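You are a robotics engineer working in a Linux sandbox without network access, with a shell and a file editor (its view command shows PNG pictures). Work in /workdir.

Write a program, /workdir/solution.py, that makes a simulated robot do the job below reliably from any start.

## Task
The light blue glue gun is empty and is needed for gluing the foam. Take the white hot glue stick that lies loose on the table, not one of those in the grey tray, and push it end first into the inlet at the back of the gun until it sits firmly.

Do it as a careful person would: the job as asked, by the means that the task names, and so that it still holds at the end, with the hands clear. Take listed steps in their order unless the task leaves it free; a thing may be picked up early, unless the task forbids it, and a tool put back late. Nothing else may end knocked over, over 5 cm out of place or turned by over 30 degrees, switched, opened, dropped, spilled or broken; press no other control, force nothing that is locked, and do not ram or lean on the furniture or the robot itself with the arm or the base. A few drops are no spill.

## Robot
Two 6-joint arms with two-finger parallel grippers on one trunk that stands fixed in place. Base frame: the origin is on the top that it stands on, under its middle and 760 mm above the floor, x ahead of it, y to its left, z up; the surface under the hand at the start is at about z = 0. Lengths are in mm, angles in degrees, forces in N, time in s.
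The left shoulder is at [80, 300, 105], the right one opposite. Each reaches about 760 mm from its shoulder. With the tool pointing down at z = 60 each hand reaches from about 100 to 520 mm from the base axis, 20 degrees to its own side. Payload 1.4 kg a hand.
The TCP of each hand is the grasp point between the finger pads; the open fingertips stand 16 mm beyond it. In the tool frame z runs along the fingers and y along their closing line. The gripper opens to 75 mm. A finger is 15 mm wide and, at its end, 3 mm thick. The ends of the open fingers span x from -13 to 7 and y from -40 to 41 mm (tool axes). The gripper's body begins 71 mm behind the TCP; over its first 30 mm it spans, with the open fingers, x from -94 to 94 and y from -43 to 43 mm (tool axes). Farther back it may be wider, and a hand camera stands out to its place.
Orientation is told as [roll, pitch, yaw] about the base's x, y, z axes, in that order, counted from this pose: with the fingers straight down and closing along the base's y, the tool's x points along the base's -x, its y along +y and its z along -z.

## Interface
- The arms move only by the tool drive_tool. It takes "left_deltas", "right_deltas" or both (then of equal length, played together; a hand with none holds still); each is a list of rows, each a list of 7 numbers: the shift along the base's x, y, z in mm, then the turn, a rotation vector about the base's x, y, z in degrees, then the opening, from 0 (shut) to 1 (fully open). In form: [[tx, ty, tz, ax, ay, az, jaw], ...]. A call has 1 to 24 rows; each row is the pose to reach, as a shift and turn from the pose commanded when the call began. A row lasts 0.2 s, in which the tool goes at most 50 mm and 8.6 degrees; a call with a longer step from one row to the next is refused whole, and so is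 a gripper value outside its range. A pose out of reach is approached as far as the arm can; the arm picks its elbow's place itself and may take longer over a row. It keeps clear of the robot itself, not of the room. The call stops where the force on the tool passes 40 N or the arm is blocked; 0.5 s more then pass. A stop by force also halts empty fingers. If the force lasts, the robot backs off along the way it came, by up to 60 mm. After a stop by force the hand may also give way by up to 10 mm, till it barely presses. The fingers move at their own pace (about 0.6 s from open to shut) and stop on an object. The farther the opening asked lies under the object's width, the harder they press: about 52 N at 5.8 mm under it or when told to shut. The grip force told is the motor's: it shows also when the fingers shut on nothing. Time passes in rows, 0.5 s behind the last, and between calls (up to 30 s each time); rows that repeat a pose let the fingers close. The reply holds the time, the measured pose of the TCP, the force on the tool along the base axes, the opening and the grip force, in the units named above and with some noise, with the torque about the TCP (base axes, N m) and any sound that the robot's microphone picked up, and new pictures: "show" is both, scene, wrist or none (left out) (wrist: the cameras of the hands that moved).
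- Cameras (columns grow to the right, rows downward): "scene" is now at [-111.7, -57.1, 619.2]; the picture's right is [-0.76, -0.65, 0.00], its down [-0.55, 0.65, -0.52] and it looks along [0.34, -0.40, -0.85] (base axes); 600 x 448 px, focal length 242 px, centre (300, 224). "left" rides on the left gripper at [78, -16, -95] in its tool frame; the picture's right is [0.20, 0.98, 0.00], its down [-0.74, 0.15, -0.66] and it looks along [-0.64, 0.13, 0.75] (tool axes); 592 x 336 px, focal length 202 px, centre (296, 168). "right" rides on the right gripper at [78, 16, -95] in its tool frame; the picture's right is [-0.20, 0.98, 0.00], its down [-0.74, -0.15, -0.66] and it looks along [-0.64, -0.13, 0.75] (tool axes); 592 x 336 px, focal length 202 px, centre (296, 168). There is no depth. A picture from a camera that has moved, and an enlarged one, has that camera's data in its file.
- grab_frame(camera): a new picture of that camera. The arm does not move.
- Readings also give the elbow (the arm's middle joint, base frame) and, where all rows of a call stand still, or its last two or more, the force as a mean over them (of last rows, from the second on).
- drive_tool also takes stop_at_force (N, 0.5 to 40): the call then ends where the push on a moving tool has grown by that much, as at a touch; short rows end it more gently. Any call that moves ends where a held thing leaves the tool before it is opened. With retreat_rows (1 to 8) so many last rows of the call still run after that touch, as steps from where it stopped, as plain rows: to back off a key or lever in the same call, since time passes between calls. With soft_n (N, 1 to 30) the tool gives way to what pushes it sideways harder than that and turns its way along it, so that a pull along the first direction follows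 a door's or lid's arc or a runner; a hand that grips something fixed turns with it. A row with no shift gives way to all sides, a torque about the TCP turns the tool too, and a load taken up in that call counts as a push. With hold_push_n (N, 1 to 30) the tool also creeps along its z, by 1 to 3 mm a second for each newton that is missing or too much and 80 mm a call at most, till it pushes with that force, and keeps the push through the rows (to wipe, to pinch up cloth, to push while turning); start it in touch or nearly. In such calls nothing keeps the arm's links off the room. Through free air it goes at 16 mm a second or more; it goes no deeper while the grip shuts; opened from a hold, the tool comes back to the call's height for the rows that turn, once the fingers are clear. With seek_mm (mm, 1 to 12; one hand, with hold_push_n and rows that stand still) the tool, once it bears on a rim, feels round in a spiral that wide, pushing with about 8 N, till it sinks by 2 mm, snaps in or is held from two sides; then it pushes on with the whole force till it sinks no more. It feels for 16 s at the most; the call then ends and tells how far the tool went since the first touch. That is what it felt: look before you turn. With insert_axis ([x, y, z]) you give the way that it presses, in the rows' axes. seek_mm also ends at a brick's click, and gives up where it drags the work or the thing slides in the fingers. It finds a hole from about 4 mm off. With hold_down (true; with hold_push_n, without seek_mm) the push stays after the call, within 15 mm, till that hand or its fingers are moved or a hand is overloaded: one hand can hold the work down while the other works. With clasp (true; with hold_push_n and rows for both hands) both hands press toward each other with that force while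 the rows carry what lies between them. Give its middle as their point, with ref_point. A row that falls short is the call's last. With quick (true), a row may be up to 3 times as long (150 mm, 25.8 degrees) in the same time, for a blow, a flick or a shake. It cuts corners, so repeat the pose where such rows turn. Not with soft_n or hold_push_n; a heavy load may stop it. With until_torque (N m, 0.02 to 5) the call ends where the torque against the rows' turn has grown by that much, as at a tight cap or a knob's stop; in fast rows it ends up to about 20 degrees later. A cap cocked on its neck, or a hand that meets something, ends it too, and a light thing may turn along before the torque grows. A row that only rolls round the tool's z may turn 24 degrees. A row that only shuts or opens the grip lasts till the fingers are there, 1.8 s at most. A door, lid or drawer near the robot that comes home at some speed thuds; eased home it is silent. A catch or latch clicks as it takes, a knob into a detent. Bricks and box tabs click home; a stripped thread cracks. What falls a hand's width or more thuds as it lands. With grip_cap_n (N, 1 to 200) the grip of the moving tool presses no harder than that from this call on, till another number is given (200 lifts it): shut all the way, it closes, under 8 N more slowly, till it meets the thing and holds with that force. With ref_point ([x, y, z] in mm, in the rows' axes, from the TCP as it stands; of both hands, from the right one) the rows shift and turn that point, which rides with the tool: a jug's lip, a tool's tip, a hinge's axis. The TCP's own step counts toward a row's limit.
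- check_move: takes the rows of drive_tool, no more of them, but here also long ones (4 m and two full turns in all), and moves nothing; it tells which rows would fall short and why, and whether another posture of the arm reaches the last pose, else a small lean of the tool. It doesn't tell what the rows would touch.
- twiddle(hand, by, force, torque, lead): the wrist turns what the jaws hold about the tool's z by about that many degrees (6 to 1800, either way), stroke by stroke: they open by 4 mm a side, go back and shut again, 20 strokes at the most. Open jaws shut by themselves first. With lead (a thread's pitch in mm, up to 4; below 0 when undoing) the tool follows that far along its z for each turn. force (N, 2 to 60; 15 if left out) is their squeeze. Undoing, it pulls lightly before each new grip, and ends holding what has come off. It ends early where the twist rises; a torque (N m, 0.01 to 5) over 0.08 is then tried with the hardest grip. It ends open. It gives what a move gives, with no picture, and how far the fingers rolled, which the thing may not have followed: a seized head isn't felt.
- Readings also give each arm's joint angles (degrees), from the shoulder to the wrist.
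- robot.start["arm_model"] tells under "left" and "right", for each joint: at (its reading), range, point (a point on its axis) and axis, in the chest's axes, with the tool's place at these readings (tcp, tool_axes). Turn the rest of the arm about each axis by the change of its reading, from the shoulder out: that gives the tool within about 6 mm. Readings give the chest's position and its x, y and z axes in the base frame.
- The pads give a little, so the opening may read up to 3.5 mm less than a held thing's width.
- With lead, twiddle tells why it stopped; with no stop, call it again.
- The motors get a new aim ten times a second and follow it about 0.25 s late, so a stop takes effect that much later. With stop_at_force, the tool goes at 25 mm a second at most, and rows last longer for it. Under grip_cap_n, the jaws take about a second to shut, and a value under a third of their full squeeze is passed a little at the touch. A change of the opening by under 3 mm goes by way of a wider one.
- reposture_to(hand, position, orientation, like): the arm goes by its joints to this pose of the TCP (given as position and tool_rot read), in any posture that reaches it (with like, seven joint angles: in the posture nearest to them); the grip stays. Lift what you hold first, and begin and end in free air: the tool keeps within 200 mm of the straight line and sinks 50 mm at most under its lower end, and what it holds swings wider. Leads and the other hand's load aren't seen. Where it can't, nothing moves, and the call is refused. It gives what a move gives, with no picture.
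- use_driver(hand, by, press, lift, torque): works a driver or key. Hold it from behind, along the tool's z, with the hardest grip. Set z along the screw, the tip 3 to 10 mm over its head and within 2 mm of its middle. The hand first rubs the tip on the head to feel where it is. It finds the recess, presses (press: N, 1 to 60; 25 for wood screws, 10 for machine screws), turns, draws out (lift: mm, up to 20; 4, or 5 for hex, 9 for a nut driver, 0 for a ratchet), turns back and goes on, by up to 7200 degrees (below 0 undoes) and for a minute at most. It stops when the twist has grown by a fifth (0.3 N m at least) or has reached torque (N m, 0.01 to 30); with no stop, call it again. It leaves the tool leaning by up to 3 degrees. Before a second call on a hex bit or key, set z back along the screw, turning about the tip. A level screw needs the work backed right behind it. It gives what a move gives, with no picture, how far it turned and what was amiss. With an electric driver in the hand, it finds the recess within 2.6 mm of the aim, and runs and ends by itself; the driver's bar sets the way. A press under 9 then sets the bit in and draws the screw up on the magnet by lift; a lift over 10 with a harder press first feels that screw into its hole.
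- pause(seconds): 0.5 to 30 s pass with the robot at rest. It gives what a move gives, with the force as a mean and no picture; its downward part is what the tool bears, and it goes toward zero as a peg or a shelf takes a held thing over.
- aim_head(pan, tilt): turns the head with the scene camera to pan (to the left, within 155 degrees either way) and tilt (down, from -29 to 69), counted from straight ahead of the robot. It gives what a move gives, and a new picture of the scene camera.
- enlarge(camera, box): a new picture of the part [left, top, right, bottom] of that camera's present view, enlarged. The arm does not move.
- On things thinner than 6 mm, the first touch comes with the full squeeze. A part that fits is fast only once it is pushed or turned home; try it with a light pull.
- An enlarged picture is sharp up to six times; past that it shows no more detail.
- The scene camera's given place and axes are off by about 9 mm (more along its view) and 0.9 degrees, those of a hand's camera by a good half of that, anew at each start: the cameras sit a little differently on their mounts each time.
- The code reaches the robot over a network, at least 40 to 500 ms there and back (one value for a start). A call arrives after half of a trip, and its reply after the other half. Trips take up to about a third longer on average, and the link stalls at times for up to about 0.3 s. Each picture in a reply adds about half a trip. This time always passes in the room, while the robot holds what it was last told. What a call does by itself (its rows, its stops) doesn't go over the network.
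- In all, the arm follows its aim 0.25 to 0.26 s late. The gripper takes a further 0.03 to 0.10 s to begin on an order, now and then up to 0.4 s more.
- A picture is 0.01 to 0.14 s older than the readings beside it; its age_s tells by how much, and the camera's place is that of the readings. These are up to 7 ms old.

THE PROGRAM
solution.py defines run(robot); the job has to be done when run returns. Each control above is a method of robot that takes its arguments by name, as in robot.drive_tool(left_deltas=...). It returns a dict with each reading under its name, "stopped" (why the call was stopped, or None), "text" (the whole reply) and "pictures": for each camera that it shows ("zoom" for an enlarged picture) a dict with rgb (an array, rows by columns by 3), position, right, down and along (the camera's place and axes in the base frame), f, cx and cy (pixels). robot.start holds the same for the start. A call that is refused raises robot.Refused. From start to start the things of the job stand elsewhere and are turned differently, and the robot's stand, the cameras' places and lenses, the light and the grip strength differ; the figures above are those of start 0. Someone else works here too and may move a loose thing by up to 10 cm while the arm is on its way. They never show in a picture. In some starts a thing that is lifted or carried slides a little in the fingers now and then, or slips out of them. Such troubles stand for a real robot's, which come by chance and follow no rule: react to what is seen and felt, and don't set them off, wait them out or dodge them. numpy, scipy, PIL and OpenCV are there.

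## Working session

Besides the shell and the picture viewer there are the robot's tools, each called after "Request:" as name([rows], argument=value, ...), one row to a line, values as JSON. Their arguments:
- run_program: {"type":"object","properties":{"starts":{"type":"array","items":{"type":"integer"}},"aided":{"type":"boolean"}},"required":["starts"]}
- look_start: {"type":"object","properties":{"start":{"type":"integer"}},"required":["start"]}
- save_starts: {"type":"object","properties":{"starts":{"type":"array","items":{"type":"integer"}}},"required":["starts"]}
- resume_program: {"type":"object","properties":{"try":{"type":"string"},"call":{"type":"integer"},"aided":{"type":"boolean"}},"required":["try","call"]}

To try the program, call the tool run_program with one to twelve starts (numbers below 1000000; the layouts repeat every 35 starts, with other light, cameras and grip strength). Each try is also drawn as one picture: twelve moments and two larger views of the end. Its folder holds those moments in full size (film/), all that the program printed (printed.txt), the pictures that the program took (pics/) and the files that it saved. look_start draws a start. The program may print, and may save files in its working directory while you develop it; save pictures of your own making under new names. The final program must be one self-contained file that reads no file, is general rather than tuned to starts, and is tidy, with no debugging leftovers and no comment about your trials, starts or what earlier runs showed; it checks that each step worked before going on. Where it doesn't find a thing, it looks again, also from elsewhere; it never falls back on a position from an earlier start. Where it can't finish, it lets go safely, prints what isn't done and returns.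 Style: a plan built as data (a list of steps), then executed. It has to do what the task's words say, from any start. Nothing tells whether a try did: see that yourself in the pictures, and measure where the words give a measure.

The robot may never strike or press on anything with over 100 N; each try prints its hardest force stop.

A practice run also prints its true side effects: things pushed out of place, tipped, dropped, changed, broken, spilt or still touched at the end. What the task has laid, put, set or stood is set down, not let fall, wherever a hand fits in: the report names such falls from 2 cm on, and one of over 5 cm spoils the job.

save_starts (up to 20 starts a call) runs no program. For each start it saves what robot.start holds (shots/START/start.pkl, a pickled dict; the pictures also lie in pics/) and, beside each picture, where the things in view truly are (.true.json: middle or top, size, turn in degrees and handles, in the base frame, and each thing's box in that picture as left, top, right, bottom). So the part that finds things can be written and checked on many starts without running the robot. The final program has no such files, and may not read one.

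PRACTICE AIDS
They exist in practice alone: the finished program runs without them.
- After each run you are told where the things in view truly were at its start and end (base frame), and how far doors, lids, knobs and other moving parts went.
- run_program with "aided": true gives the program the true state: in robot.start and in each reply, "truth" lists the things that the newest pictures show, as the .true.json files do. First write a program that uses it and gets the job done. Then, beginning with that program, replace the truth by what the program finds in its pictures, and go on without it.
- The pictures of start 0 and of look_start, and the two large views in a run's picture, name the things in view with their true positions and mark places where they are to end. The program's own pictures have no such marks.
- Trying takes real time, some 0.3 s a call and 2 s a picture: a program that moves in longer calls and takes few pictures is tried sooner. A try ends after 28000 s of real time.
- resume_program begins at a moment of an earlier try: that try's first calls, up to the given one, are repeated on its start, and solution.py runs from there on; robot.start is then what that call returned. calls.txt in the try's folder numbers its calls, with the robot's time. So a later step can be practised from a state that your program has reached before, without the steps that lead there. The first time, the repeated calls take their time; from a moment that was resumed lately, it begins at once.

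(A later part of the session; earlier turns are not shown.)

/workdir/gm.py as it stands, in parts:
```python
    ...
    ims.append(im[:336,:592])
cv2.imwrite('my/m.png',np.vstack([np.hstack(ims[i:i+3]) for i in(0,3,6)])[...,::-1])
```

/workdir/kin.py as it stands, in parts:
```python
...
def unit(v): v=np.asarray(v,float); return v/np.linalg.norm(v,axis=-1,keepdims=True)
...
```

Request:
run_program(starts=[59,60,61,62,63,64,65,66,67,68,69], aided=true)

```text
start 59: the program ran to its end; ended at 4 s after 5 calls; force stops 0; side effects: none; picture: runs/011_start59/film.png
truly, at the start (base frame, mm): glue gun inlet top [352.0, -122.0, 69.0], turned -82.0 degrees; glue gun cord middle [350.0, -292.0, 6.0]; bamboo board middle [361.0, 334.0, 8.0], turned -97.0 degrees; felt pen middle [301.0, 287.0, 21.0], turned -37.0 degrees; card fence middle [300.0, 350.0, 16.0], turned -126.0 degrees; glue gun middle [345.0, -140.0, 53.0], turned 71.0 degrees; glue gun plug middle [558.0, -320.0, 45.0], turned -90.0 degrees; foam crumb middle [508.0, 202.0, 3.0], turned -75.0 degrees; pen cap middle [254.0, 224.0, 22.0], turned -37.0 degrees; glue gun trigger middle [348.0, -132.0, 29.0], turned to -0.0 degrees (shut 0.0, open 24.0); long foam slab middle [565.0, 320.0, 11.0], turned -96.0 degrees; card offcut middle [438.0, 95.0, 0.0], turned -70.0 degrees; small foam block middle [538.0, 135.0, 11.0], turned -81.0 degrees; card offcut middle [410.0, 86.0, 0.0], turned 0.0 degrees; wire stand middle [366.0, -80.0, 9.0], turned to -0.0 degrees (shut 0.0, open 125.0); socket switch middle [637.0, -320.0, 38.0], turned to -11.0 degrees (shut -11.0, open 11.0)
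truly, at the end (base frame, mm): hot glue stick middle [167.0, -72.0, 4.0], turned -82.0 degrees; glue gun inlet top [352.0, -122.0, 69.0], turned -82.0 degrees; bamboo board middle [361.0, 334.0, 8.0], turned -97.0 degrees; felt pen middle [301.0, 287.0, 21.0], turned -37.0 degrees; card fence middle [300.0, 350.0, 16.0], turned -126.0 degrees; foam crumb middle [508.0, 202.0, 3.0], turned -75.0 degrees; pen cap middle [254.0, 224.0, 22.0], turned -37.0 degrees; long foam slab middle [565.0, 320.0, 11.0], turned -96.0 degrees; card offcut middle [438.0, 95.0, 0.0], turned -70.0 degrees; small foam block middle [538.0, 135.0, 11.0], turned -81.0 degrees; card offcut middle [410.0, 86.0, 0.0], turned 0.0 degrees; card offcut middle [466.0, 86.0, 0.0], turned 70.0 degrees; foam flower middle [673.0, 285.0, 5.0], turned -90.0 degrees; foam wing middle [667.0, 361.0, 5.0], turned 75.0 degrees; drip tile middle [330.0, 25.0, 3.0], turned -107.0 degrees; foam wing middle [660.0, 396.0, 5.0], turned -110.0 degrees
truly, parts that move: glue gun trigger turns from 0 (shut) to 24 (open) degrees: -0 at the start, -0 to -0 on the way, -0 at the end; wire stand turns from 0 (shut) to 125 (open) degrees: -0 at the start, -0 to -0 on the way, -0 at the end; socket switch turns from -11 (shut) to 11 (open) degrees: -11 at the start, -11 to -11 on the way, -11 at the end

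start 60: the program ran to its end; ended at 5 s after 5 calls; force stops 0; side effects: none; picture: runs/011_start60/film.png
truly, at the start (base frame, mm): hot glue stick middle [348.0, -376.0, 5.0], turned -127.0 degrees; glue gun inlet top [342.0, -184.0, 69.0], turned 25.0 degrees; glue gun cord middle [380.0, -279.0, 7.0]; bamboo board middle [361.0, 334.0, 8.0], turned -97.0 degrees; glue gun middle [360.0, -184.0, 53.0], turned 178.0 degrees; felt pen middle [301.0, 287.0, 21.0], turned -37.0 degrees; glue gun trigger middle [352.0, -184.0, 29.0], turned to -0.0 degrees (shut 0.0, open 24.0); card fence middle [300.0, 350.0, 16.0], turned -126.0 degrees; glue gun plug middle [558.0, -320.0, 45.0], turned -90.0 degrees; wire stand middle [297.0, -182.0, 9.0], turned to -0.0 degrees (shut 0.0, open 125.0); pen cap middle [254.0, 224.0, 22.0], turned -37.0 degrees; long foam slab middle [565.0, 320.0, 11.0], turned -96.0 degrees; card offcut middle [438.0, 95.0, 0.0], turned -70.0 degrees; small foam block middle [538.0, 135.0, 11.0], turned -81.0 degrees; card offcut middle [410.0, 86.0, 0.0], turned 0.0 degrees; socket switch middle [637.0, -320.0, 38.0], turned to -11.0 degrees (shut -11.0, open 11.0)
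truly, at the end (base frame, mm): hot glue stick middle [348.0, -376.0, 5.0], turned -127.0 degrees; glue gun inlet top [342.0, -184.0, 69.0], turned 25.0 degrees; bamboo board middle [361.0, 334.0, 8.0], turned -97.0 degrees; felt pen middle [301.0, 287.0, 21.0], turned -37.0 degrees; card fence middle [300.0, 350.0, 16.0], turned -126.0 degrees; pen cap middle [254.0, 224.0, 22.0], turned -37.0 degrees; long foam slab middle [565.0, 320.0, 11.0], turned -96.0 degrees; card offcut middle [438.0, 95.0, 0.0], turned -70.0 degrees; small foam block middle [538.0, 135.0, 11.0], turned -81.0 degrees; card offcut middle [410.0, 86.0, 0.0], turned 0.0 degrees; card offcut middle [466.0, 86.0, 0.0], turned 70.0 degrees; craft chick middle [581.0, 486.0, 38.0], turned -104.0 degrees; foam flower middle [673.0, 285.0, 5.0], turned -90.0 degrees; foam wing middle [667.0, 361.0, 5.0], turned 75.0 degrees; foam wing middle [660.0, 396.0, 5.0], turned -110.0 degrees; drip tile middle [330.0, 25.0, 3.0], turned -107.0 degrees
truly, parts that move: glue gun trigger turns from 0 (shut) to 24 (open) degrees: -0 at the start, -0 to -0 on the way, -0 at the end; wire stand turns from 0 (shut) to 125 (open) degrees: -0 at the start, -0 to -0 on the way, -0 at the end; socket switch turns from -11 (shut) to 11 (open) degrees: -11 at the start, -11 to -11 on the way, -11 at the end

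start 61: the program ran to its end; ended at 5 s after 5 calls; force stops 0; side effects: none; picture: runs/011_start61/film.png
truly, at the start (base frame, mm): hot glue stick middle [240.0, -391.0, 3.0], turned -178.0 degrees; glue gun inlet top [227.0, -201.0, 69.0], turned 30.0 degrees; bamboo board middle [361.0, 284.0, 8.0], turned -97.0 degrees; card fence middle [300.0, 300.0, 16.0], turned -126.0 degrees; felt pen middle [301.0, 237.0, 21.0], turned -37.0 degrees; long foam slab middle [565.0, 270.0, 11.0], turned -96.0 degrees; foam crumb middle [545.0, 398.0, 3.0], turned -25.0 degrees; pen cap middle [254.0, 174.0, 22.0], turned -37.0 degrees; foam crumb middle [508.0, 152.0, 3.0], turned -75.0 degrees; craft chick middle [581.0, 436.0, 38.0], turned -104.0 degrees; small foam block middle [538.0, 85.0, 11.0], turned -81.0 degrees; card offcut middle [438.0, 45.0, 0.0], turned -70.0 degrees; foam egg middle [552.0, 515.0, 27.0], turned -160.0 degrees; card offcut middle [410.0, 36.0, 0.0], turned 0.0 degrees; foam wing middle [660.0, 346.0, 5.0], turned -110.0 degrees; foam wing middle [667.0, 311.0, 5.0], turned 75.0 degrees
truly, at the end (base frame, mm): hot glue stick middle [240.0, -391.0, 3.0], turned -178.0 degrees; glue gun inlet top [227.0, -201.0, 69.0], turned 30.0 degrees; bamboo board middle [361.0, 284.0, 8.0], turned -97.0 degrees; card fence middle [300.0, 300.0, 16.0], turned -126.0 degrees; felt pen middle [301.0, 237.0, 21.0], turned -37.0 degrees; long foam slab middle [565.0, 270.0, 11.0], turned -96.0 degrees; foam crumb middle [545.0, 398.0, 3.0], turned -25.0 degrees; pen cap middle [254.0, 174.0, 22.0], turned -37.0 degrees; foam crumb middle [508.0, 152.0, 3.0], turned -75.0 degrees; craft chick middle [581.0, 436.0,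 38.0], turned -104.0 degrees; small foam block middle [538.0, 85.0, 11.0], turned -81.0 degrees; card offcut middle [438.0, 45.0, 0.0], turned -70.0 degrees; foam egg middle [552.0, 515.0, 27.0], turned -160.0 degrees; card offcut middle [410.0, 36.0, 0.0], turned 0.0 degrees; foam wing middle [660.0, 346.0, 5.0], turned -110.0 degrees; foam wing middle [667.0, 311.0, 5.0], turned 75.0 degrees

start 62: the program ran to its end; ended at 4 s after 5 calls; force stops 0; side effects: none; picture: runs/011_start62/film.png
truly, at the start (base frame, mm): hot glue stick middle [450.0, -241.0, 4.0], turned -73.0 degrees; glue gun inlet top [304.0, -118.0, 69.0], turned 73.0 degrees; bamboo board middle [361.0, 334.0, 8.0], turned -97.0 degrees; glue gun cord middle [378.0, -236.0, 6.0]; felt pen middle [301.0, 287.0, 21.0], turned -37.0 degrees; card fence middle [300.0, 350.0, 16.0], turned -126.0 degrees; glue gun plug middle [558.0, -320.0, 45.0], turned -90.0 degrees; foam crumb middle [508.0, 202.0, 3.0], turned -75.0 degrees; pen cap middle [254.0, 224.0, 22.0], turned -37.0 degrees; long foam slab middle [565.0, 320.0, 11.0], turned -96.0 degrees; glue gun middle [317.0, -104.0, 53.0], turned -134.0 degrees; card offcut middle [438.0, 95.0, 0.0], turned -70.0 degrees; small foam block middle [538.0, 135.0, 11.0], turned -81.0 degrees; card offcut middle [410.0, 86.0, 0.0], turned 0.0 degrees; socket switch middle [637.0, -320.0, 38.0], turned to -11.0 degrees (shut -11.0, open 11.0); pen cap middle [540.0, -117.0, 10.0], turned 179.0 degrees
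truly, at the end (base frame, mm): hot glue stick middle [450.0, -241.0, 4.0], turned -73.0 degrees; glue gun inlet top [304.0, -118.0, 69.0], turned 73.0 degrees; bamboo board middle [361.0, 334.0, 8.0], turned -97.0 degrees; felt pen middle [301.0, 287.0, 21.0], turned -37.0 degrees; card fence middle [300.0, 350.0, 16.0], turned -126.0 degrees; foam crumb middle [508.0, 202.0, 3.0], turned -75.0 degrees; pen cap middle [254.0, 224.0, 22.0], turned -37.0 degrees; long foam slab middle [565.0, 320.0, 11.0], turned -96.0 degrees; card offcut middle [438.0, 95.0, 0.0], turned -70.0 degrees; small foam block middle [538.0, 135.0, 11.0], turned -81.0 degrees; card offcut middle [410.0, 86.0, 0.0], turned 0.0 degrees; card offcut middle [466.0, 86.0, 0.0], turned 70.0 degrees; craft chick middle [581.0, 486.0, 38.0], turned -104.0 degrees; foam flower middle [673.0, 285.0, 5.0], turned -90.0 degrees; foam wing middle [667.0, 361.0, 5.0], turned 75.0 degrees; foam wing middle [660.0, 396.0, 5.0], turned -110.0 degrees
truly, parts that move: socket switch turns from -11 (shut) to 11 (open) degrees: -11 at the start, -11 to -11 on the way, -11 at the end

start 63: the program ran to its end; ended at 4 s after 5 calls; force stops 0; side effects: none; picture: runs/011_start63/film.png
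truly, at the start (base frame, mm): hot glue stick middle [479.0, -211.0, 4.0], turned -90.0 degrees; glue gun inlet top [288.0, -201.0, 69.0], turned 110.0 degrees; bamboo board middle [361.0, 284.0, 8.0], turned -97.0 degrees; glue gun cord middle [344.0, -285.0, 6.0]; card fence middle [300.0, 300.0, 16.0], turned -126.0 degrees; felt pen middle [301.0, 237.0, 21.0], turned -37.0 degrees; glue gun middle [290.0, -183.0, 53.0], turned -97.0 degrees; glue gun trigger middle [289.0, -190.0, 29.0], turned to -0.0 degrees (shut 0.0, open 24.0); glue gun plug middle [558.0, -370.0, 45.0], turned -90.0 degrees; long foam slab middle [565.0, 270.0, 11.0], turned -96.0 degrees; foam crumb middle [508.0, 152.0, 3.0], turned -75.0 degrees; pen cap middle [254.0, 174.0, 22.0], turned -37.0 degrees; pen cap middle [540.0, -167.0, 10.0], turned 179.0 degrees; pen cap middle [570.0, -171.0, 10.0], turned 180.0 degrees; craft chick middle [581.0, 436.0, 38.0], turned -104.0 degrees; hot glue stick middle [430.0, -85.0, 7.0], turned -5.0 degrees
truly, at the end (base frame, mm): hot glue stick middle [479.0, -211.0, 4.0], turned -90.0 degrees; glue gun inlet top [288.0, -201.0, 69.0], turned 110.0 degrees; bamboo board middle [361.0, 284.0, 8.0], turned -97.0 degrees; card fence middle [300.0, 300.0, 16.0], turned -126.0 degrees; felt pen middle [301.0, 237.0, 21.0], turned -37.0 degrees; long foam slab middle [565.0, 270.0, 11.0], turned -96.0 degrees; foam crumb middle [508.0, 152.0, 3.0], turned -75.0 degrees; pen cap middle [254.0, 174.0, 22.0], turned -37.0 degrees; craft chick middle [581.0, 436.0, 38.0], turned -104.0 degrees; small foam block middle [538.0, 85.0, 11.0], turned -81.0 degrees; card offcut middle [438.0, 45.0, 0.0], turned -70.0 degrees; foam egg middle [552.0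, 515.0, 27.0], turned -160.0 degrees; card offcut middle [410.0, 36.0, 0.0], turned 0.0 degrees; foam wing middle [660.0, 346.0, 5.0], turned -110.0 degrees; foam wing middle [667.0, 311.0, 5.0], turned 75.0 degrees; card offcut middle [466.0, 36.0, 0.0], turned 70.0 degrees
truly, parts that move: glue gun trigger turns from 0 (shut) to 24 (open) degrees: -0 at the start, -0 to -0 on the way, -0 at the end

start 64: the program ran to its end; ended at 5 s after 5 calls; force stops 0; side effects: none; picture: runs/011_start64/film.png
truly, at the start (base frame, mm): glue gun inlet top [288.0, -170.0, 69.0], turned -95.0 degrees; bamboo board middle [311.0, 284.0, 8.0], turned -97.0 degrees; glue gun plug middle [508.0, -370.0, 45.0], turned -90.0 degrees; glue gun cord middle [297.0, -345.0, 6.0]; long foam slab middle [515.0, 270.0, 11.0], turned -96.0 degrees; glue gun middle [278.0, -185.0, 53.0], turned 58.0 degrees; card fence middle [250.0, 300.0, 16.0], turned -126.0 degrees; glue gun trigger middle [282.0, -179.0, 29.0], turned to -0.0 degrees (shut 0.0, open 24.0); pen cap middle [490.0, -167.0, 10.0], turned 179.0 degrees; felt pen middle [251.0, 237.0, 21.0], turned -37.0 degrees; foam crumb middle [458.0, 152.0, 3.0], turned -75.0 degrees; pen cap middle [520.0, -171.0, 10.0], turned 180.0 degrees; craft chick middle [531.0, 436.0, 38.0], turned -104.0 degrees; socket switch middle [587.0, -370.0, 38.0], turned to -11.0 degrees (shut -11.0, open 11.0); pen cap middle [550.0, -167.0, 10.0], turned -180.0 degrees; hot glue stick middle [396.0, -87.0, 7.0], turned -4.0 degrees
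truly, at the end (base frame, mm): hot glue stick middle [119.0, -80.0, 4.0], turned -87.0 degrees; glue gun inlet top [288.0, -170.0, 69.0], turned -95.0 degrees; bamboo board middle [311.0, 284.0, 8.0], turned -97.0 degrees; long foam slab middle [515.0, 270.0, 11.0], turned -96.0 degrees; card fence middle [250.0, 300.0, 16.0], turned -126.0 degrees; felt pen middle [251.0, 237.0, 21.0], turned -37.0 degrees; foam crumb middle [458.0, 152.0, 3.0], turned -75.0 degrees; craft chick middle [531.0, 436.0, 38.0], turned -104.0 degrees; foam wing middle [610.0, 346.0, 5.0], turned -110.0 degrees; foam crumb middle [560.0, 150.0, 3.0], turned 25.0 degrees; foam wing middle [617.0, 311.0, 5.0], turned 75.0 degrees; pen cap middle [204.0, 174.0, 22.0], turned -37.0 degrees; small foam block middle [488.0, 85.0, 11.0], turned -81.0 degrees; foam egg middle [502.0, 515.0, 27.0], turned -160.0 degrees; foam flower middle [623.0, 235.0, 5.0], turned -90.0 degrees; foam wing middle [644.0, 304.0, 5.0], turned 115.0 degrees
truly, parts that move: glue gun trigger turns from 0 (shut) to 24 (open) degrees: -0 at the start, -0 to -0 on the way, -0 at the end; socket switch turns from -11 (shut) to 11 (open) degrees: -11 at the start, -11 to -11 on the way, -11 at the end

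start 65: the program ran to its end; ended at 4 s after 5 calls; force stops 0; side effects: none; picture: runs/011_start65/film.png
truly, at the start (base frame, mm): hot glue stick middle [472.0, -252.0, 4.0], turned -118.0 degrees; glue gun inlet top [281.0, -257.0, 69.0], turned 115.0 degrees; bamboo board middle [361.0, 284.0, 8.0], turned -97.0 degrees; glue gun cord middle [345.0, -312.0, 7.0]; card fence middle [300.0, 300.0, 16.0], turned -126.0 degrees; glue gun middle [281.0, -239.0, 53.0], turned -93.0 degrees; felt pen middle [301.0, 237.0, 21.0], turned -37.0 degrees; glue gun trigger middle [281.0, -247.0, 29.0], turned to -0.0 degrees (shut 0.0, open 24.0); glue gun plug middle [558.0, -370.0, 45.0], turned -90.0 degrees; long foam slab middle [565.0, 270.0, 11.0], turned -96.0 degrees; foam crumb middle [545.0, 398.0, 3.0], turned -25.0 degrees; foam crumb middle [508.0, 152.0, 3.0], turned -75.0 degrees; pen cap middle [254.0, 174.0, 22.0], turned -37.0 degrees; pen cap middle [540.0, -167.0, 10.0], turned 179.0 degrees; pen cap middle [570.0, -171.0, 10.0], turned 180.0 degrees; craft chick middle [581.0, 436.0, 38.0], turned -104.0 degrees
truly, at the end (base frame, mm): hot glue stick middle [472.0, -252.0, 4.0], turned -118.0 degrees; glue gun inlet top [281.0, -257.0, 69.0], turned 115.0 degrees; bamboo board middle [361.0, 284.0, 8.0], turned -97.0 degrees; card fence middle [300.0, 300.0, 16.0], turned -126.0 degrees; felt pen middle [301.0, 237.0, 21.0], turned -37.0 degrees; long foam slab middle [565.0, 270.0, 11.0], turned -96.0 degrees; foam crumb middle [545.0, 398.0, 3.0], turned -25.0 degrees; foam crumb middle [508.0, 152.0, 3.0], turned -75.0 degrees; pen cap middle [254.0, 174.0, 22.0], turned -37.0 degrees; craft chick middle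 [581.0, 436.0, 38.0], turned -104.0 degrees; small foam block middle [538.0, 85.0, 11.0], turned -81.0 degrees; card offcut middle [438.0, 45.0, 0.0], turned -70.0 degrees; foam egg middle [552.0, 515.0, 27.0], turned -160.0 degrees; card offcut middle [410.0, 36.0, 0.0], turned 0.0 degrees; foam wing middle [660.0, 346.0, 5.0], turned -110.0 degrees; foam wing middle [667.0, 311.0, 5.0], turned 75.0 degrees
truly, parts that move: glue gun trigger turns from 0 (shut) to 24 (open) degrees: -0 at the start, -0 to -0 on the way, -0 at the end

start 66: the program ran to its end; ended at 4 s after 5 calls; force stops 0; side effects: none; picture: runs/011_start66/film.png
truly, at the start (base frame, mm): glue gun inlet top [252.0, -67.0, 69.0], turned -59.0 degrees; bamboo board middle [361.0, 234.0, 8.0], turned -97.0 degrees; glue gun cord middle [349.0, -357.0, 6.0]; card fence middle [300.0, 250.0, 16.0], turned -126.0 degrees; felt pen middle [301.0, 187.0, 21.0], turned -37.0 degrees; pen cap middle [540.0, -217.0, 10.0], turned 179.0 degrees; foam crumb middle [545.0, 348.0, 3.0], turned -25.0 degrees; hot glue stick middle [430.0, -135.0, 7.0], turned -5.0 degrees; hot glue stick middle [446.0, -137.0, 7.0], turned -4.0 degrees; glue stick tray middle [455.0, -135.0, 8.0], turned -94.0 degrees; hot glue stick middle [462.0, -135.0, 7.0], turned -3.0 degrees; hot glue stick middle [478.0, -137.0, 7.0], turned -5.0 degrees; long foam slab middle [565.0, 220.0, 11.0], turned -96.0 degrees; glue gun plug middle [558.0, -420.0, 45.0], turned -90.0 degrees; pen cap middle [570.0, -221.0, 10.0], turned 180.0 degrees; craft chick middle [581.0, 386.0, 38.0], turned -104.0 degrees
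truly, at the end (base frame, mm): hot glue stick middle [62.0, -94.0, 4.0], turned 71.0 degrees; glue gun inlet top [252.0, -67.0, 69.0], turned -59.0 degrees; bamboo board middle [361.0, 234.0, 8.0], turned -97.0 degrees; card fence middle [300.0, 250.0, 16.0], turned -126.0 degrees; felt pen middle [301.0, 187.0, 21.0], turned -37.0 degrees; foam crumb middle [545.0, 348.0, 3.0], turned -25.0 degrees; long foam slab middle [565.0, 220.0, 11.0], turned -96.0 degrees; craft chick middle [581.0, 386.0, 38.0], turned -104.0 degrees; foam egg middle [552.0, 465.0, 27.0], turned -160.0 degrees; pen cap middle [254.0, 124.0, 22.0], turned -37.0 degrees; foam crumb middle [508.0, 102.0, 3.0], turned -75.0 degrees; foam wing middle [660.0, 296.0, 5.0], turned -110.0 degrees; foam ball middle [545.0, 527.0, 20.0], turned -90.0 degrees; foam wing middle [667.0, 261.0, 5.0], turned 75.0 degrees; egg tray middle [585.0, 512.0, 7.0], turned -90.0 degrees; foam crumb middle [610.0, 100.0, 3.0], turned 25.0 degrees

start 67: the program ran to its end; ended at 4 s after 5 calls; force stops 0; side effects: none; picture: runs/011_start67/film.png
truly, at the start (base frame, mm): hot glue stick middle [407.0, -203.0, 4.0], turned -62.0 degrees; glue gun inlet top [216.0, -218.0, 69.0], turned 118.0 degrees; glue gun plug middle [508.0, -320.0, 45.0], turned -90.0 degrees; bamboo board middle [311.0, 334.0, 8.0], turned -97.0 degrees; glue gun cord middle [293.0, -267.0, 7.0]; long foam slab middle [515.0, 320.0, 11.0], turned -96.0 degrees; foam crumb middle [458.0, 202.0, 3.0], turned -75.0 degrees; felt pen middle [251.0, 287.0, 21.0], turned -37.0 degrees; card fence middle [250.0, 350.0, 16.0], turned -126.0 degrees; socket switch middle [587.0, -320.0, 38.0], turned to -11.0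 degrees (shut -11.0, open 11.0); foam crumb middle [495.0, 448.0, 3.0], turned -25.0 degrees; small foam block middle [488.0, 135.0, 11.0], turned -81.0 degrees; glue gun middle [216.0, -199.0, 53.0], turned -90.0 degrees; pen cap middle [490.0, -117.0, 10.0], turned 179.0 degrees; pen cap middle [204.0, 224.0, 22.0], turned -37.0 degrees; card offcut middle [388.0, 95.0, 0.0], turned -70.0 degrees
truly, at the end (base frame, mm): hot glue stick middle [407.0, -203.0, 4.0], turned -62.0 degrees; glue gun inlet top [216.0, -218.0, 69.0], turned 118.0 degrees; bamboo board middle [311.0, 334.0, 8.0], turned -97.0 degrees; long foam slab middle [515.0, 320.0, 11.0], turned -96.0 degrees; foam crumb middle [458.0, 202.0, 3.0], turned -75.0 degrees; felt pen middle [251.0, 287.0, 21.0], turned -37.0 degrees; card fence middle [250.0, 350.0, 16.0], turned -126.0 degrees; foam crumb middle [495.0, 448.0, 3.0], turned -25.0 degrees; small foam block middle [488.0, 135.0, 11.0], turned -81.0 degrees; pen cap middle [204.0, 224.0, 22.0], turned -37.0 degrees; card offcut middle [388.0, 95.0, 0.0], turned -70.0 degrees; card offcut middle [416.0, 86.0, 0.0], turned 70.0 degrees; card offcut middle [360.0, 86.0, 0.0], turned 0.0 degrees; craft chick middle [531.0, 486.0, 38.0], turned -104.0 degrees; foam flower middle [623.0, 285.0, 5.0], turned -90.0 degrees; foam wing middle [617.0, 361.0, 5.0], turned 75.0 degrees
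truly, parts that move: socket switch turns from -11 (shut) to 11 (open) degrees: -11 at the start, -11 to -11 on the way, -11 at the end

start 68: the program ran to its end; ended at 5 s after 5 calls; force stops 0; side effects: none; picture: runs/011_start68/film.png
truly, at the start (base frame, mm): glue gun inlet top [323.0, -232.0, 69.0], turned -69.0 degrees; glue gun middle [321.0, -251.0, 53.0], turned 83.0 degrees; glue gun trigger middle [322.0, -243.0, 29.0], turned to -0.0 degrees (shut 0.0, open 24.0); bamboo board middle [361.0, 234.0, 8.0], turned -97.0 degrees; card fence middle [300.0, 250.0, 16.0], turned -126.0 degrees; glue gun cord middle [349.0, -394.0, 6.0]; felt pen middle [301.0, 187.0, 21.0], turned -37.0 degrees; foam crumb middle [545.0, 348.0, 3.0], turned -25.0 degrees; pen cap middle [540.0, -217.0, 10.0], turned 179.0 degrees; hot glue stick middle [430.0, -135.0, 7.0], turned -5.0 degrees; hot glue stick middle [446.0, -137.0, 7.0], turned -4.0 degrees; glue stick tray middle [455.0, -135.0, 8.0], turned -94.0 degrees; hot glue stick middle [462.0, -135.0, 7.0], turned -3.0 degrees; hot glue stick middle [478.0, -137.0, 7.0], turned -5.0 degrees; long foam slab middle [565.0, 220.0, 11.0], turned -96.0 degrees; glue gun plug middle [558.0, -420.0, 45.0], turned -90.0 degrees
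truly, at the end (base frame, mm): hot glue stick middle [132.0, -225.0, 4.0], turned 75.0 degrees; glue gun inlet top [323.0, -232.0, 69.0], turned -69.0 degrees; bamboo board middle [361.0, 234.0, 8.0], turned -97.0 degrees; card fence middle [300.0, 250.0, 16.0], turned -126.0 degrees; felt pen middle [301.0, 187.0, 21.0], turned -37.0 degrees; foam crumb middle [545.0, 348.0, 3.0], turned -25.0 degrees; long foam slab middle [565.0, 220.0, 11.0], turned -96.0 degrees; craft chick middle [581.0, 386.0, 38.0], turned -104.0 degrees; foam egg middle [552.0, 465.0, 27.0], turned -160.0 degrees; pen cap middle [254.0, 124.0, 22.0], turned -37.0 degrees; foam crumb middle [508.0, 102.0, 3.0], turned -75.0 degrees; foam wing middle [660.0, 296.0, 5.0], turned -110.0 degrees; foam ball middle [545.0, 527.0, 20.0], turned -90.0 degrees; foam wing middle [667.0, 261.0, 5.0], turned 75.0 degrees; egg tray middle [585.0, 512.0, 7.0], turned -90.0 degrees; foam crumb middle [610.0, 100.0, 3.0], turned 25.0 degrees
truly, parts that move: glue gun trigger turns from 0 (shut) to 24 (open) degrees: -0 at the start, -0 to -0 on the way, -0 at the end

start 69: the program ran to its end; ended at 5 s after 5 calls; force stops 0; side effects: none; picture: runs/011_start69/film.png
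truly, at the start (base frame, mm): hot glue stick middle [304.0, -374.0, 5.0], turned 34.0 degrees; glue gun inlet top [250.0, -191.0, 70.0], turned 38.0 degrees; glue gun plug middle [508.0, -320.0, 45.0], turned -90.0 degrees; glue gun cord middle [322.0, -279.0, 7.0]; bamboo board middle [311.0, 334.0, 8.0], turned -97.0 degrees; long foam slab middle [515.0, 320.0, 11.0], turned -96.0 degrees; foam crumb middle [458.0, 202.0, 3.0], turned -75.0 degrees; felt pen middle [251.0, 287.0, 21.0], turned -37.0 degrees; glue gun middle [269.0, -187.0, 55.0], turned -168.0 degrees; card fence middle [250.0, 350.0, 16.0], turned -126.0 degrees; socket switch middle [587.0, -320.0, 38.0], turned to -11.0 degrees (shut -11.0, open 11.0); small foam block middle [488.0, 135.0, 11.0], turned -81.0 degrees; foam crumb middle [495.0, 448.0, 3.0], turned -25.0 degrees; pen cap middle [204.0, 224.0, 22.0], turned -37.0 degrees; pen cap middle [490.0, -117.0, 10.0], turned 179.0 degrees; card offcut middle [388.0, 95.0, 0.0], turned -70.0 degrees
truly, at the end (base frame, mm): hot glue stick middle [304.0, -374.0, 5.0], turned 34.0 degrees; glue gun inlet top [250.0, -191.0, 70.0], turned 38.0 degrees; bamboo board middle [311.0, 334.0, 8.0], turned -97.0 degrees; long foam slab middle [515.0, 320.0, 11.0], turned -96.0 degrees; foam crumb middle [458.0, 202.0, 3.0], turned -75.0 degrees; felt pen middle [251.0, 287.0, 21.0], turned -37.0 degrees; card fence middle [250.0, 350.0, 16.0], turned -126.0 degrees; small foam block middle [488.0, 135.0, 11.0], turned -81.0 degrees; foam crumb middle [495.0, 448.0, 3.0], turned -25.0 degrees; pen cap middle [204.0, 224.0, 22.0], turned -37.0 degrees; card offcut middle [388.0, 95.0, 0.0], turned -70.0 degrees; card offcut middle [416.0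, 86.0, 0.0], turned 70.0 degrees; card offcut middle [360.0, 86.0, 0.0], turned 0.0 degrees; craft chick middle [531.0, 486.0, 38.0], turned -104.0 degrees; foam flower middle [623.0, 285.0, 5.0], turned -90.0 degrees; foam wing middle [617.0, 361.0, 5.0], turned 75.0 degrees
truly, parts that move: socket switch turns from -11 (shut) to 11 (open) degrees: -11 at the start, -11 to -11 on the way, -11 at the end
```

```bash
cd /workdir; for d in runs/010_start* runs/011_start*; do s=${d##*start}; cp $d/log.pkl data/$s.pkl; done
cat > vis.py <<'E'
import numpy as np, cv2
from scipy import ndimage as ndi
from kin import *
def project(pic,P):
    d=np.asarray(P,float)-pic['position']; z=np.maximum(d@pic['along'],1.0)
    return np.stack([pic['cx']+pic['f']*(d@pic['right'])/z,pic['cy']+pic['f']*(d@pic['down'])/z],-1)
def sample(img,uv):
    uv=(uv-0.5).astype(np.float32)
    return cv2.remap(img,uv[...,0],uv[...,1],cv2.INTER_LINEAR,borderMode=cv2.BORDER_REPLICATE)
E
cat > t.py <<'E'
from vis import *
import pickle
ims=[]
for s in range(35,70):
    D=pickle.load(open(f'data/{s}.pkl','rb')); c=D['stick_t'][0]['centre']
    a,b=np.meshgrid(np.arange(110,-110,-1.),np.arange(100,-100,-1.))
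    P=np.stack([c[0]+b,c[1]+a,0*a+3.5],-1); im=sample(D['wide']['rgb'],project(D['wide'],P)); cv2.putText(im,f'{s-35}',(3,14),0,.5,(255,0,0)); ims.append(im)
cv2.imwrite('my/m.png',np.vstack([np.hstack(ims[i:i+7]) for i in range(0,35,7)])[...,::-1])
E
python3 t.py
```

```text
(no output)
```

View /workdir/my/m.png

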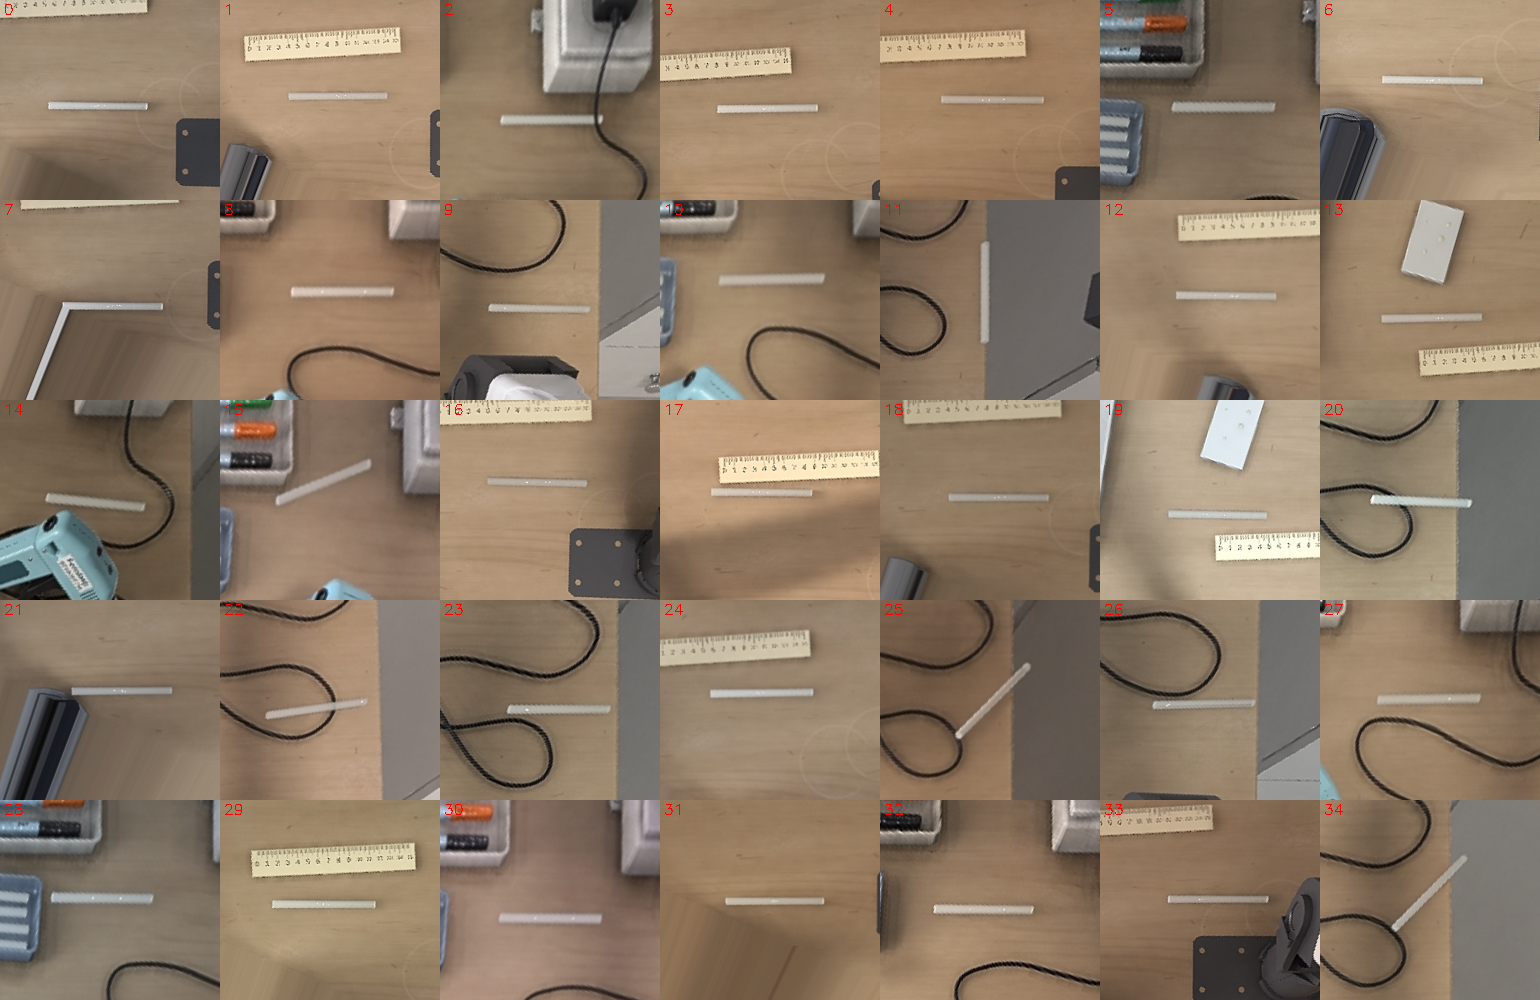

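```bash
cd /workdir
cat > vis.py <<'E'
import numpy as np, cv2
from scipy import ndimage as ndi
from scipy.optimize import least_squares
from kin import *
#--
STICK_LEN, STICK_R = 100.0, 3.5


def project(pic, points):
    d = np.asarray(points, float) - pic['position']
    z = np.maximum(d @ pic['along'], 1.0)
    return np.stack([pic['cx'] + pic['f'] * (d @ pic['right']) / z,
                     pic['cy'] + pic['f'] * (d @ pic['down']) / z], -1)


def rays(pic, uv):
    uv = np.asarray(uv, float)
    return unit(pic['along'] + (uv[..., :1] - pic['cx']) / pic['f'] * pic['right']
                + (uv[..., 1:] - pic['cy']) / pic['f'] * pic['down'])


def on_plane(pic, uv, z):
    d = rays(pic, uv)
    return pic['position'] + d * (z - pic['position'][2]) / np.minimum(d[..., 2:], -1e-3)


def inside(pic, uv, border=1):
    h, w = pic['rgb'].shape[:2]
    return (uv >= border).all(-1) & (uv[..., 0] <= w - border) & (uv[..., 1] <= h - border)


def sample(img, uv):
    uv = (uv - 0.5).astype(np.float32)
    return cv2.remap(img, uv[..., 0], uv[..., 1], cv2.INTER_LINEAR, borderMode=cv2.BORDER_REPLICATE)


def flat(deg):
    return np.array([np.cos(np.radians(deg)), np.sin(np.radians(deg)), 0.0])


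def log_colour(pic, blur=0.6):
    return np.log(cv2.GaussianBlur(pic['rgb'].astype(np.float32), (0, 0), blur) + 12)


def stick_candidates(pic, centre, half, z=STICK_R, cell=1.5, most=6):
    """Pale bars of the stick's size on the table, best first: (score, middle, heading)."""
    img = log_colour(pic)
    n = int(half / cell)
    grid = np.arange(-n, n + 1) * cell
    steps = lambda mm: int(round(mm / cell))

    def patch(deg):
        pts = np.array([*centre[:2], z]) + grid[None, :, None] * flat(deg) + grid[:, None, None] * flat(deg + 90)
        uv = project(pic, pts)
        return pts, sample(img, uv), inside(pic, uv)

    _, top, seen = patch(0)
    warm = (top[..., 0] - top[..., 2])[seen]
    if warm.size < 100:
        return []
    wood = np.percentile(warm, 75)
    found = []
    for deg in range(0, 180, 3):
        pts, top, seen = patch(deg)
        top = ndi.uniform_filter(top, (max(1, steps(3)), steps(5), 1))
        blue, warm = top[..., 2], top[..., 0] - top[..., 2]
        sides = lambda a, mm: (np.roll(a, steps(mm), 0), np.roll(a, -steps(mm), 0))
        core = np.minimum(*sides(blue, 1.5))
        ridge = np.clip((core - np.maximum(*sides(blue, 7))) / 0.12, -0.5, 1) * seen
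        pale = np.clip((np.maximum(*sides(warm, 7.5)) - warm) / 0.08, 0, 1)
        ridge = np.where(ridge > 0, ridge * pale, ridge)
        woody = np.clip((warm - wood + 0.22) / 0.1, 0, 1)
        mean = lambda a, mm: ndi.uniform_filter1d(a, steps(mm), axis=1, mode='constant')
        tail = mean(np.maximum(ridge, 0), 15)
        beyond = np.roll(tail, steps(62), 1) + np.roll(tail, -steps(62), 1)
        score = mean(ridge, 96) * (0.6 + 0.2 * mean(sum(sides(woody, 9)), 110)) - 0.2 * beyond
        score[:, :steps(45)] = score[:, -steps(45):] = score[:steps(10)] = score[-steps(10):] = 0
        for i, j in zip(*np.nonzero((score > 0.3) & (score == ndi.maximum_filter(score, (5, 21))))):
            found.append((float(score[i, j] + 0.01 * (core[i, j] - blue[i - steps(7), j])), pts[i, j], float(deg)))
    best = []
    for c in sorted(found, key=lambda c: -c[0]):
        if all(np.linalg.norm(c[1] - b[1]) > 40 for b in best):
            best.append(c)
    return best[:most]
E
cat > t.py <<'E'
from vis import *
import pickle,time
for s in range(35,70):
    D=pickle.load(open(f'data/{s}.pkl','rb')); c=np.array(D['stick_t'][0]['centre']); t=time.time()
    C=stick_candidates(D['wide'],[320,-200],380); Z=stick_candidates(D['stick'],c,90,cell=1)
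    print(s-35,[(round(x[0],2),int(np.linalg.norm(x[1]-c)),int(x[2])) for x in C[:3]],'Z',[(round(x[0],2),(x[1]-c)[:2].round().tolist(),int(x[2])) for x in Z[:2]],round(time.time()-t,1))
E
python3 t.py
```

```text
0 [(1.0, 15, 90), (0.82, 468, 3), (0.7, 483, 0)] Z [(1.0, [-6.0, 14.0], 90)] 3.8
1 [(1.0, 7, 90), (0.74, 440, 0), (0.71, 540, 87)] Z [(1.0, [4.0, -6.0], 90), (0.54, [50.0, -21.0], 93)] 3.6
2 [(1.01, 20, 93), (0.73, 148, 0), (0.68, 292, 87)] Z [(0.98, [-18.0, -4.0], 90), (0.39, [-22.0, 43.0], 96)] 3.2
3 [(1.01, 10, 90), (0.83, 543, 87), (0.68, 481, 90)] Z [(1.0, [-8.0, 6.0], 90), (0.69, [30.0, 31.0], 93)] 3.2
4 [(1.0, 1, 90), (0.8, 446, 0), (0.65, 427, 90)] Z [(1.0, [0.0, -2.0], 90), (0.6, [47.0, 17.0], 93)] 3.3
5 [(1.0, 13, 90), (0.82, 91, 0), (0.73, 301, 84)] Z [(1.01, [-6.0, -15.0], 90), (0.56, [-6.0, 31.0], 87)] 3.4
6 [(1.0, 18, 90), (0.83, 546, 177), (0.67, 595, 87)] Z [(1.0, [20.0, -3.0], 90), (0.44, [22.0, 40.0], 84)] 3.4
7 [(0.99, 8, 90), (0.77, 506, 177), (0.64, 465, 90)] Z [(1.01, [-6.0, -1.0], 90), (0.3, [-3.0, -46.0], 96)] 3.3
8 [(1.0, 13, 90), (0.81, 162, 177), (0.76, 276, 0)] Z [(1.0, [9.0, -10.0], 90), (0.49, [6.0, 37.0], 96)] 3.3
9 [(1.0, 14, 90), (0.71, 631, 84), (0.67, 425, 0)] Z [(1.0, [-9.0, 10.0], 90)] 3.5
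10 [(1.0, 21, 90), (0.7, 272, 90), (0.65, 185, 90)] Z [(1.0, [21.0, -1.0], 93), (0.54, [19.0, 42.0], 96)] 3.4
11 [(0.81, 589, 84), (0.8, 11, 0), (0.72, 368, 0)] Z [(0.8, [8.0, 6.0], 0), (0.36, [-36.0, 8.0], 174)] 3.4
12 [(1.0, 12, 90), (0.7, 522, 87), (0.68, 484, 177)] Z [(1.0, [5.0, -12.0], 90), (0.5, [66.0, -27.0], 93)] 3.2
13 [(1.0, 18, 93), (0.76, 427, 87), (0.72, 384, 3)] Z [(1.0, [-18.0, 2.0], 90), (0.61, [-67.0, -39.0], 93)] 3.2
14 [(1.0, 17, 84), (0.76, 228, 177), (0.72, 362, 87)] Z [(1.0, [-0.0, 16.0], 84), (0.37, [-4.0, -27.0], 90)] 3.3
15 [(1.0, 19, 111), (0.65, 159, 90), (0.65, 191, 90)] Z [(1.0, [18.0, 9.0], 111)] 3.4
16 [(1.0, 22, 90), (0.84, 475, 0), (0.65, 458, 87)] Z [(0.99, [18.0, 14.0], 90)] 3.6
17 [(1.0, 12, 90), (0.69, 460, 0), (0.68, 488, 87)] Z [(1.0, [8.0, 11.0], 90), (0.54, [26.0, -37.0], 93)] 3.5
18 [(1.0, 8, 90), (0.79, 492, 177), (0.7, 534, 90)] Z [(1.0, [2.0, -6.0], 90), (0.36, [5.0, 41.0], 84)] 3.4
19 [(1.0, 16, 90), (0.68, 275, 87), (0.67, 295, 87)] Z [(0.99, [-15.0, -7.0], 90), (0.51, [-53.0, -48.0], 93)] 3.2
20 [(0.94, 14, 87), (0.74, 347, 0), (0.67, 490, 87)] Z [(0.9, [-1.0, 13.0], 90), (0.41, [-3.0, -29.0], 90)] 3.4
21 [(0.99, 16, 90), (0.84, 573, 3), (0.72, 538, 0)] Z [(0.99, [10.0, -13.0], 90), (0.36, [10.0, 29.0], 90)] 3.3
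22 [(1.0, 19, 96), (0.76, 542, 87), (0.67, 325, 93)] Z [(0.99, [-9.0, 16.0], 99)] 3.3
23 [(1.0, 14, 90), (0.7, 289, 177), (0.7, 506, 84)] Z [(1.0, [-7.0, -9.0], 90), (0.41, [-6.0, 35.0], 84)] 3.4
24 [(1.0, 12, 90), (0.78, 512, 90), (0.71, 442, 3)] Z [(1.0, [7.0, 11.0], 93), (0.53, [45.0, 41.0], 96)] 3.4
25 [(0.92, 3, 135), (0.72, 471, 0), (0.72, 473, 87)] Z [(0.89, [-2.0, 1.0], 135), (0.36, [-31.0, 32.0], 129)] 3.2
26 [(1.0, 10, 90), (0.76, 414, 177), (0.72, 616, 84)] Z [(1.0, [-4.0, 8.0], 93)] 3.2
27 [(1.0, 3, 93), (0.67, 390, 87), (0.65, 226, 90)] Z [(1.0, [2.0, 0.0], 90), (0.48, [-1.0, 44.0], 96)] 3.2
28 [(1.0, 10, 87), (0.77, 116, 0), (0.74, 235, 87)] Z [(1.0, [3.0, 11.0], 87), (0.48, [55.0, 45.0], 90)] 3.2
29 [(1.01, 8, 90), (0.84, 561, 84), (0.78, 468, 177)] Z [(1.01, [-4.0, 9.0], 90), (0.58, [34.0, -30.0], 93)] 3.1
30 [(1.0, 20, 90), (0.68, 113, 0), (0.65, 170, 90)] Z [(1.0, [-19.0, -1.0], 90), (0.5, [-16.0, 43.0], 84)] 3.2
31 [(1.01, 2, 90), (0.82, 554, 177), (0.72, 587, 90)] Z [(1.0, [-1.0, -3.0], 90), (0.3, [-3.0, 45.0], 96)] 3.1
32 [(1.0, 12, 90), (0.75, 348, 84), (0.68, 261, 0)] Z [(1.0, [-10.0, 6.0], 90)] 3.5
33 [(1.0, 5, 90), (0.8, 579, 87), (0.8, 462, 177)] Z [(1.0, [2.0, -8.0], 90), (0.7, [74.0, 47.0], 93)] 3.4
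34 [(0.93, 6, 135), (0.77, 561, 87), (0.71, 475, 90)] Z [(0.88, [4.0, 5.0], 135), (0.3, [37.0, -26.0], 141)] 3.4
```

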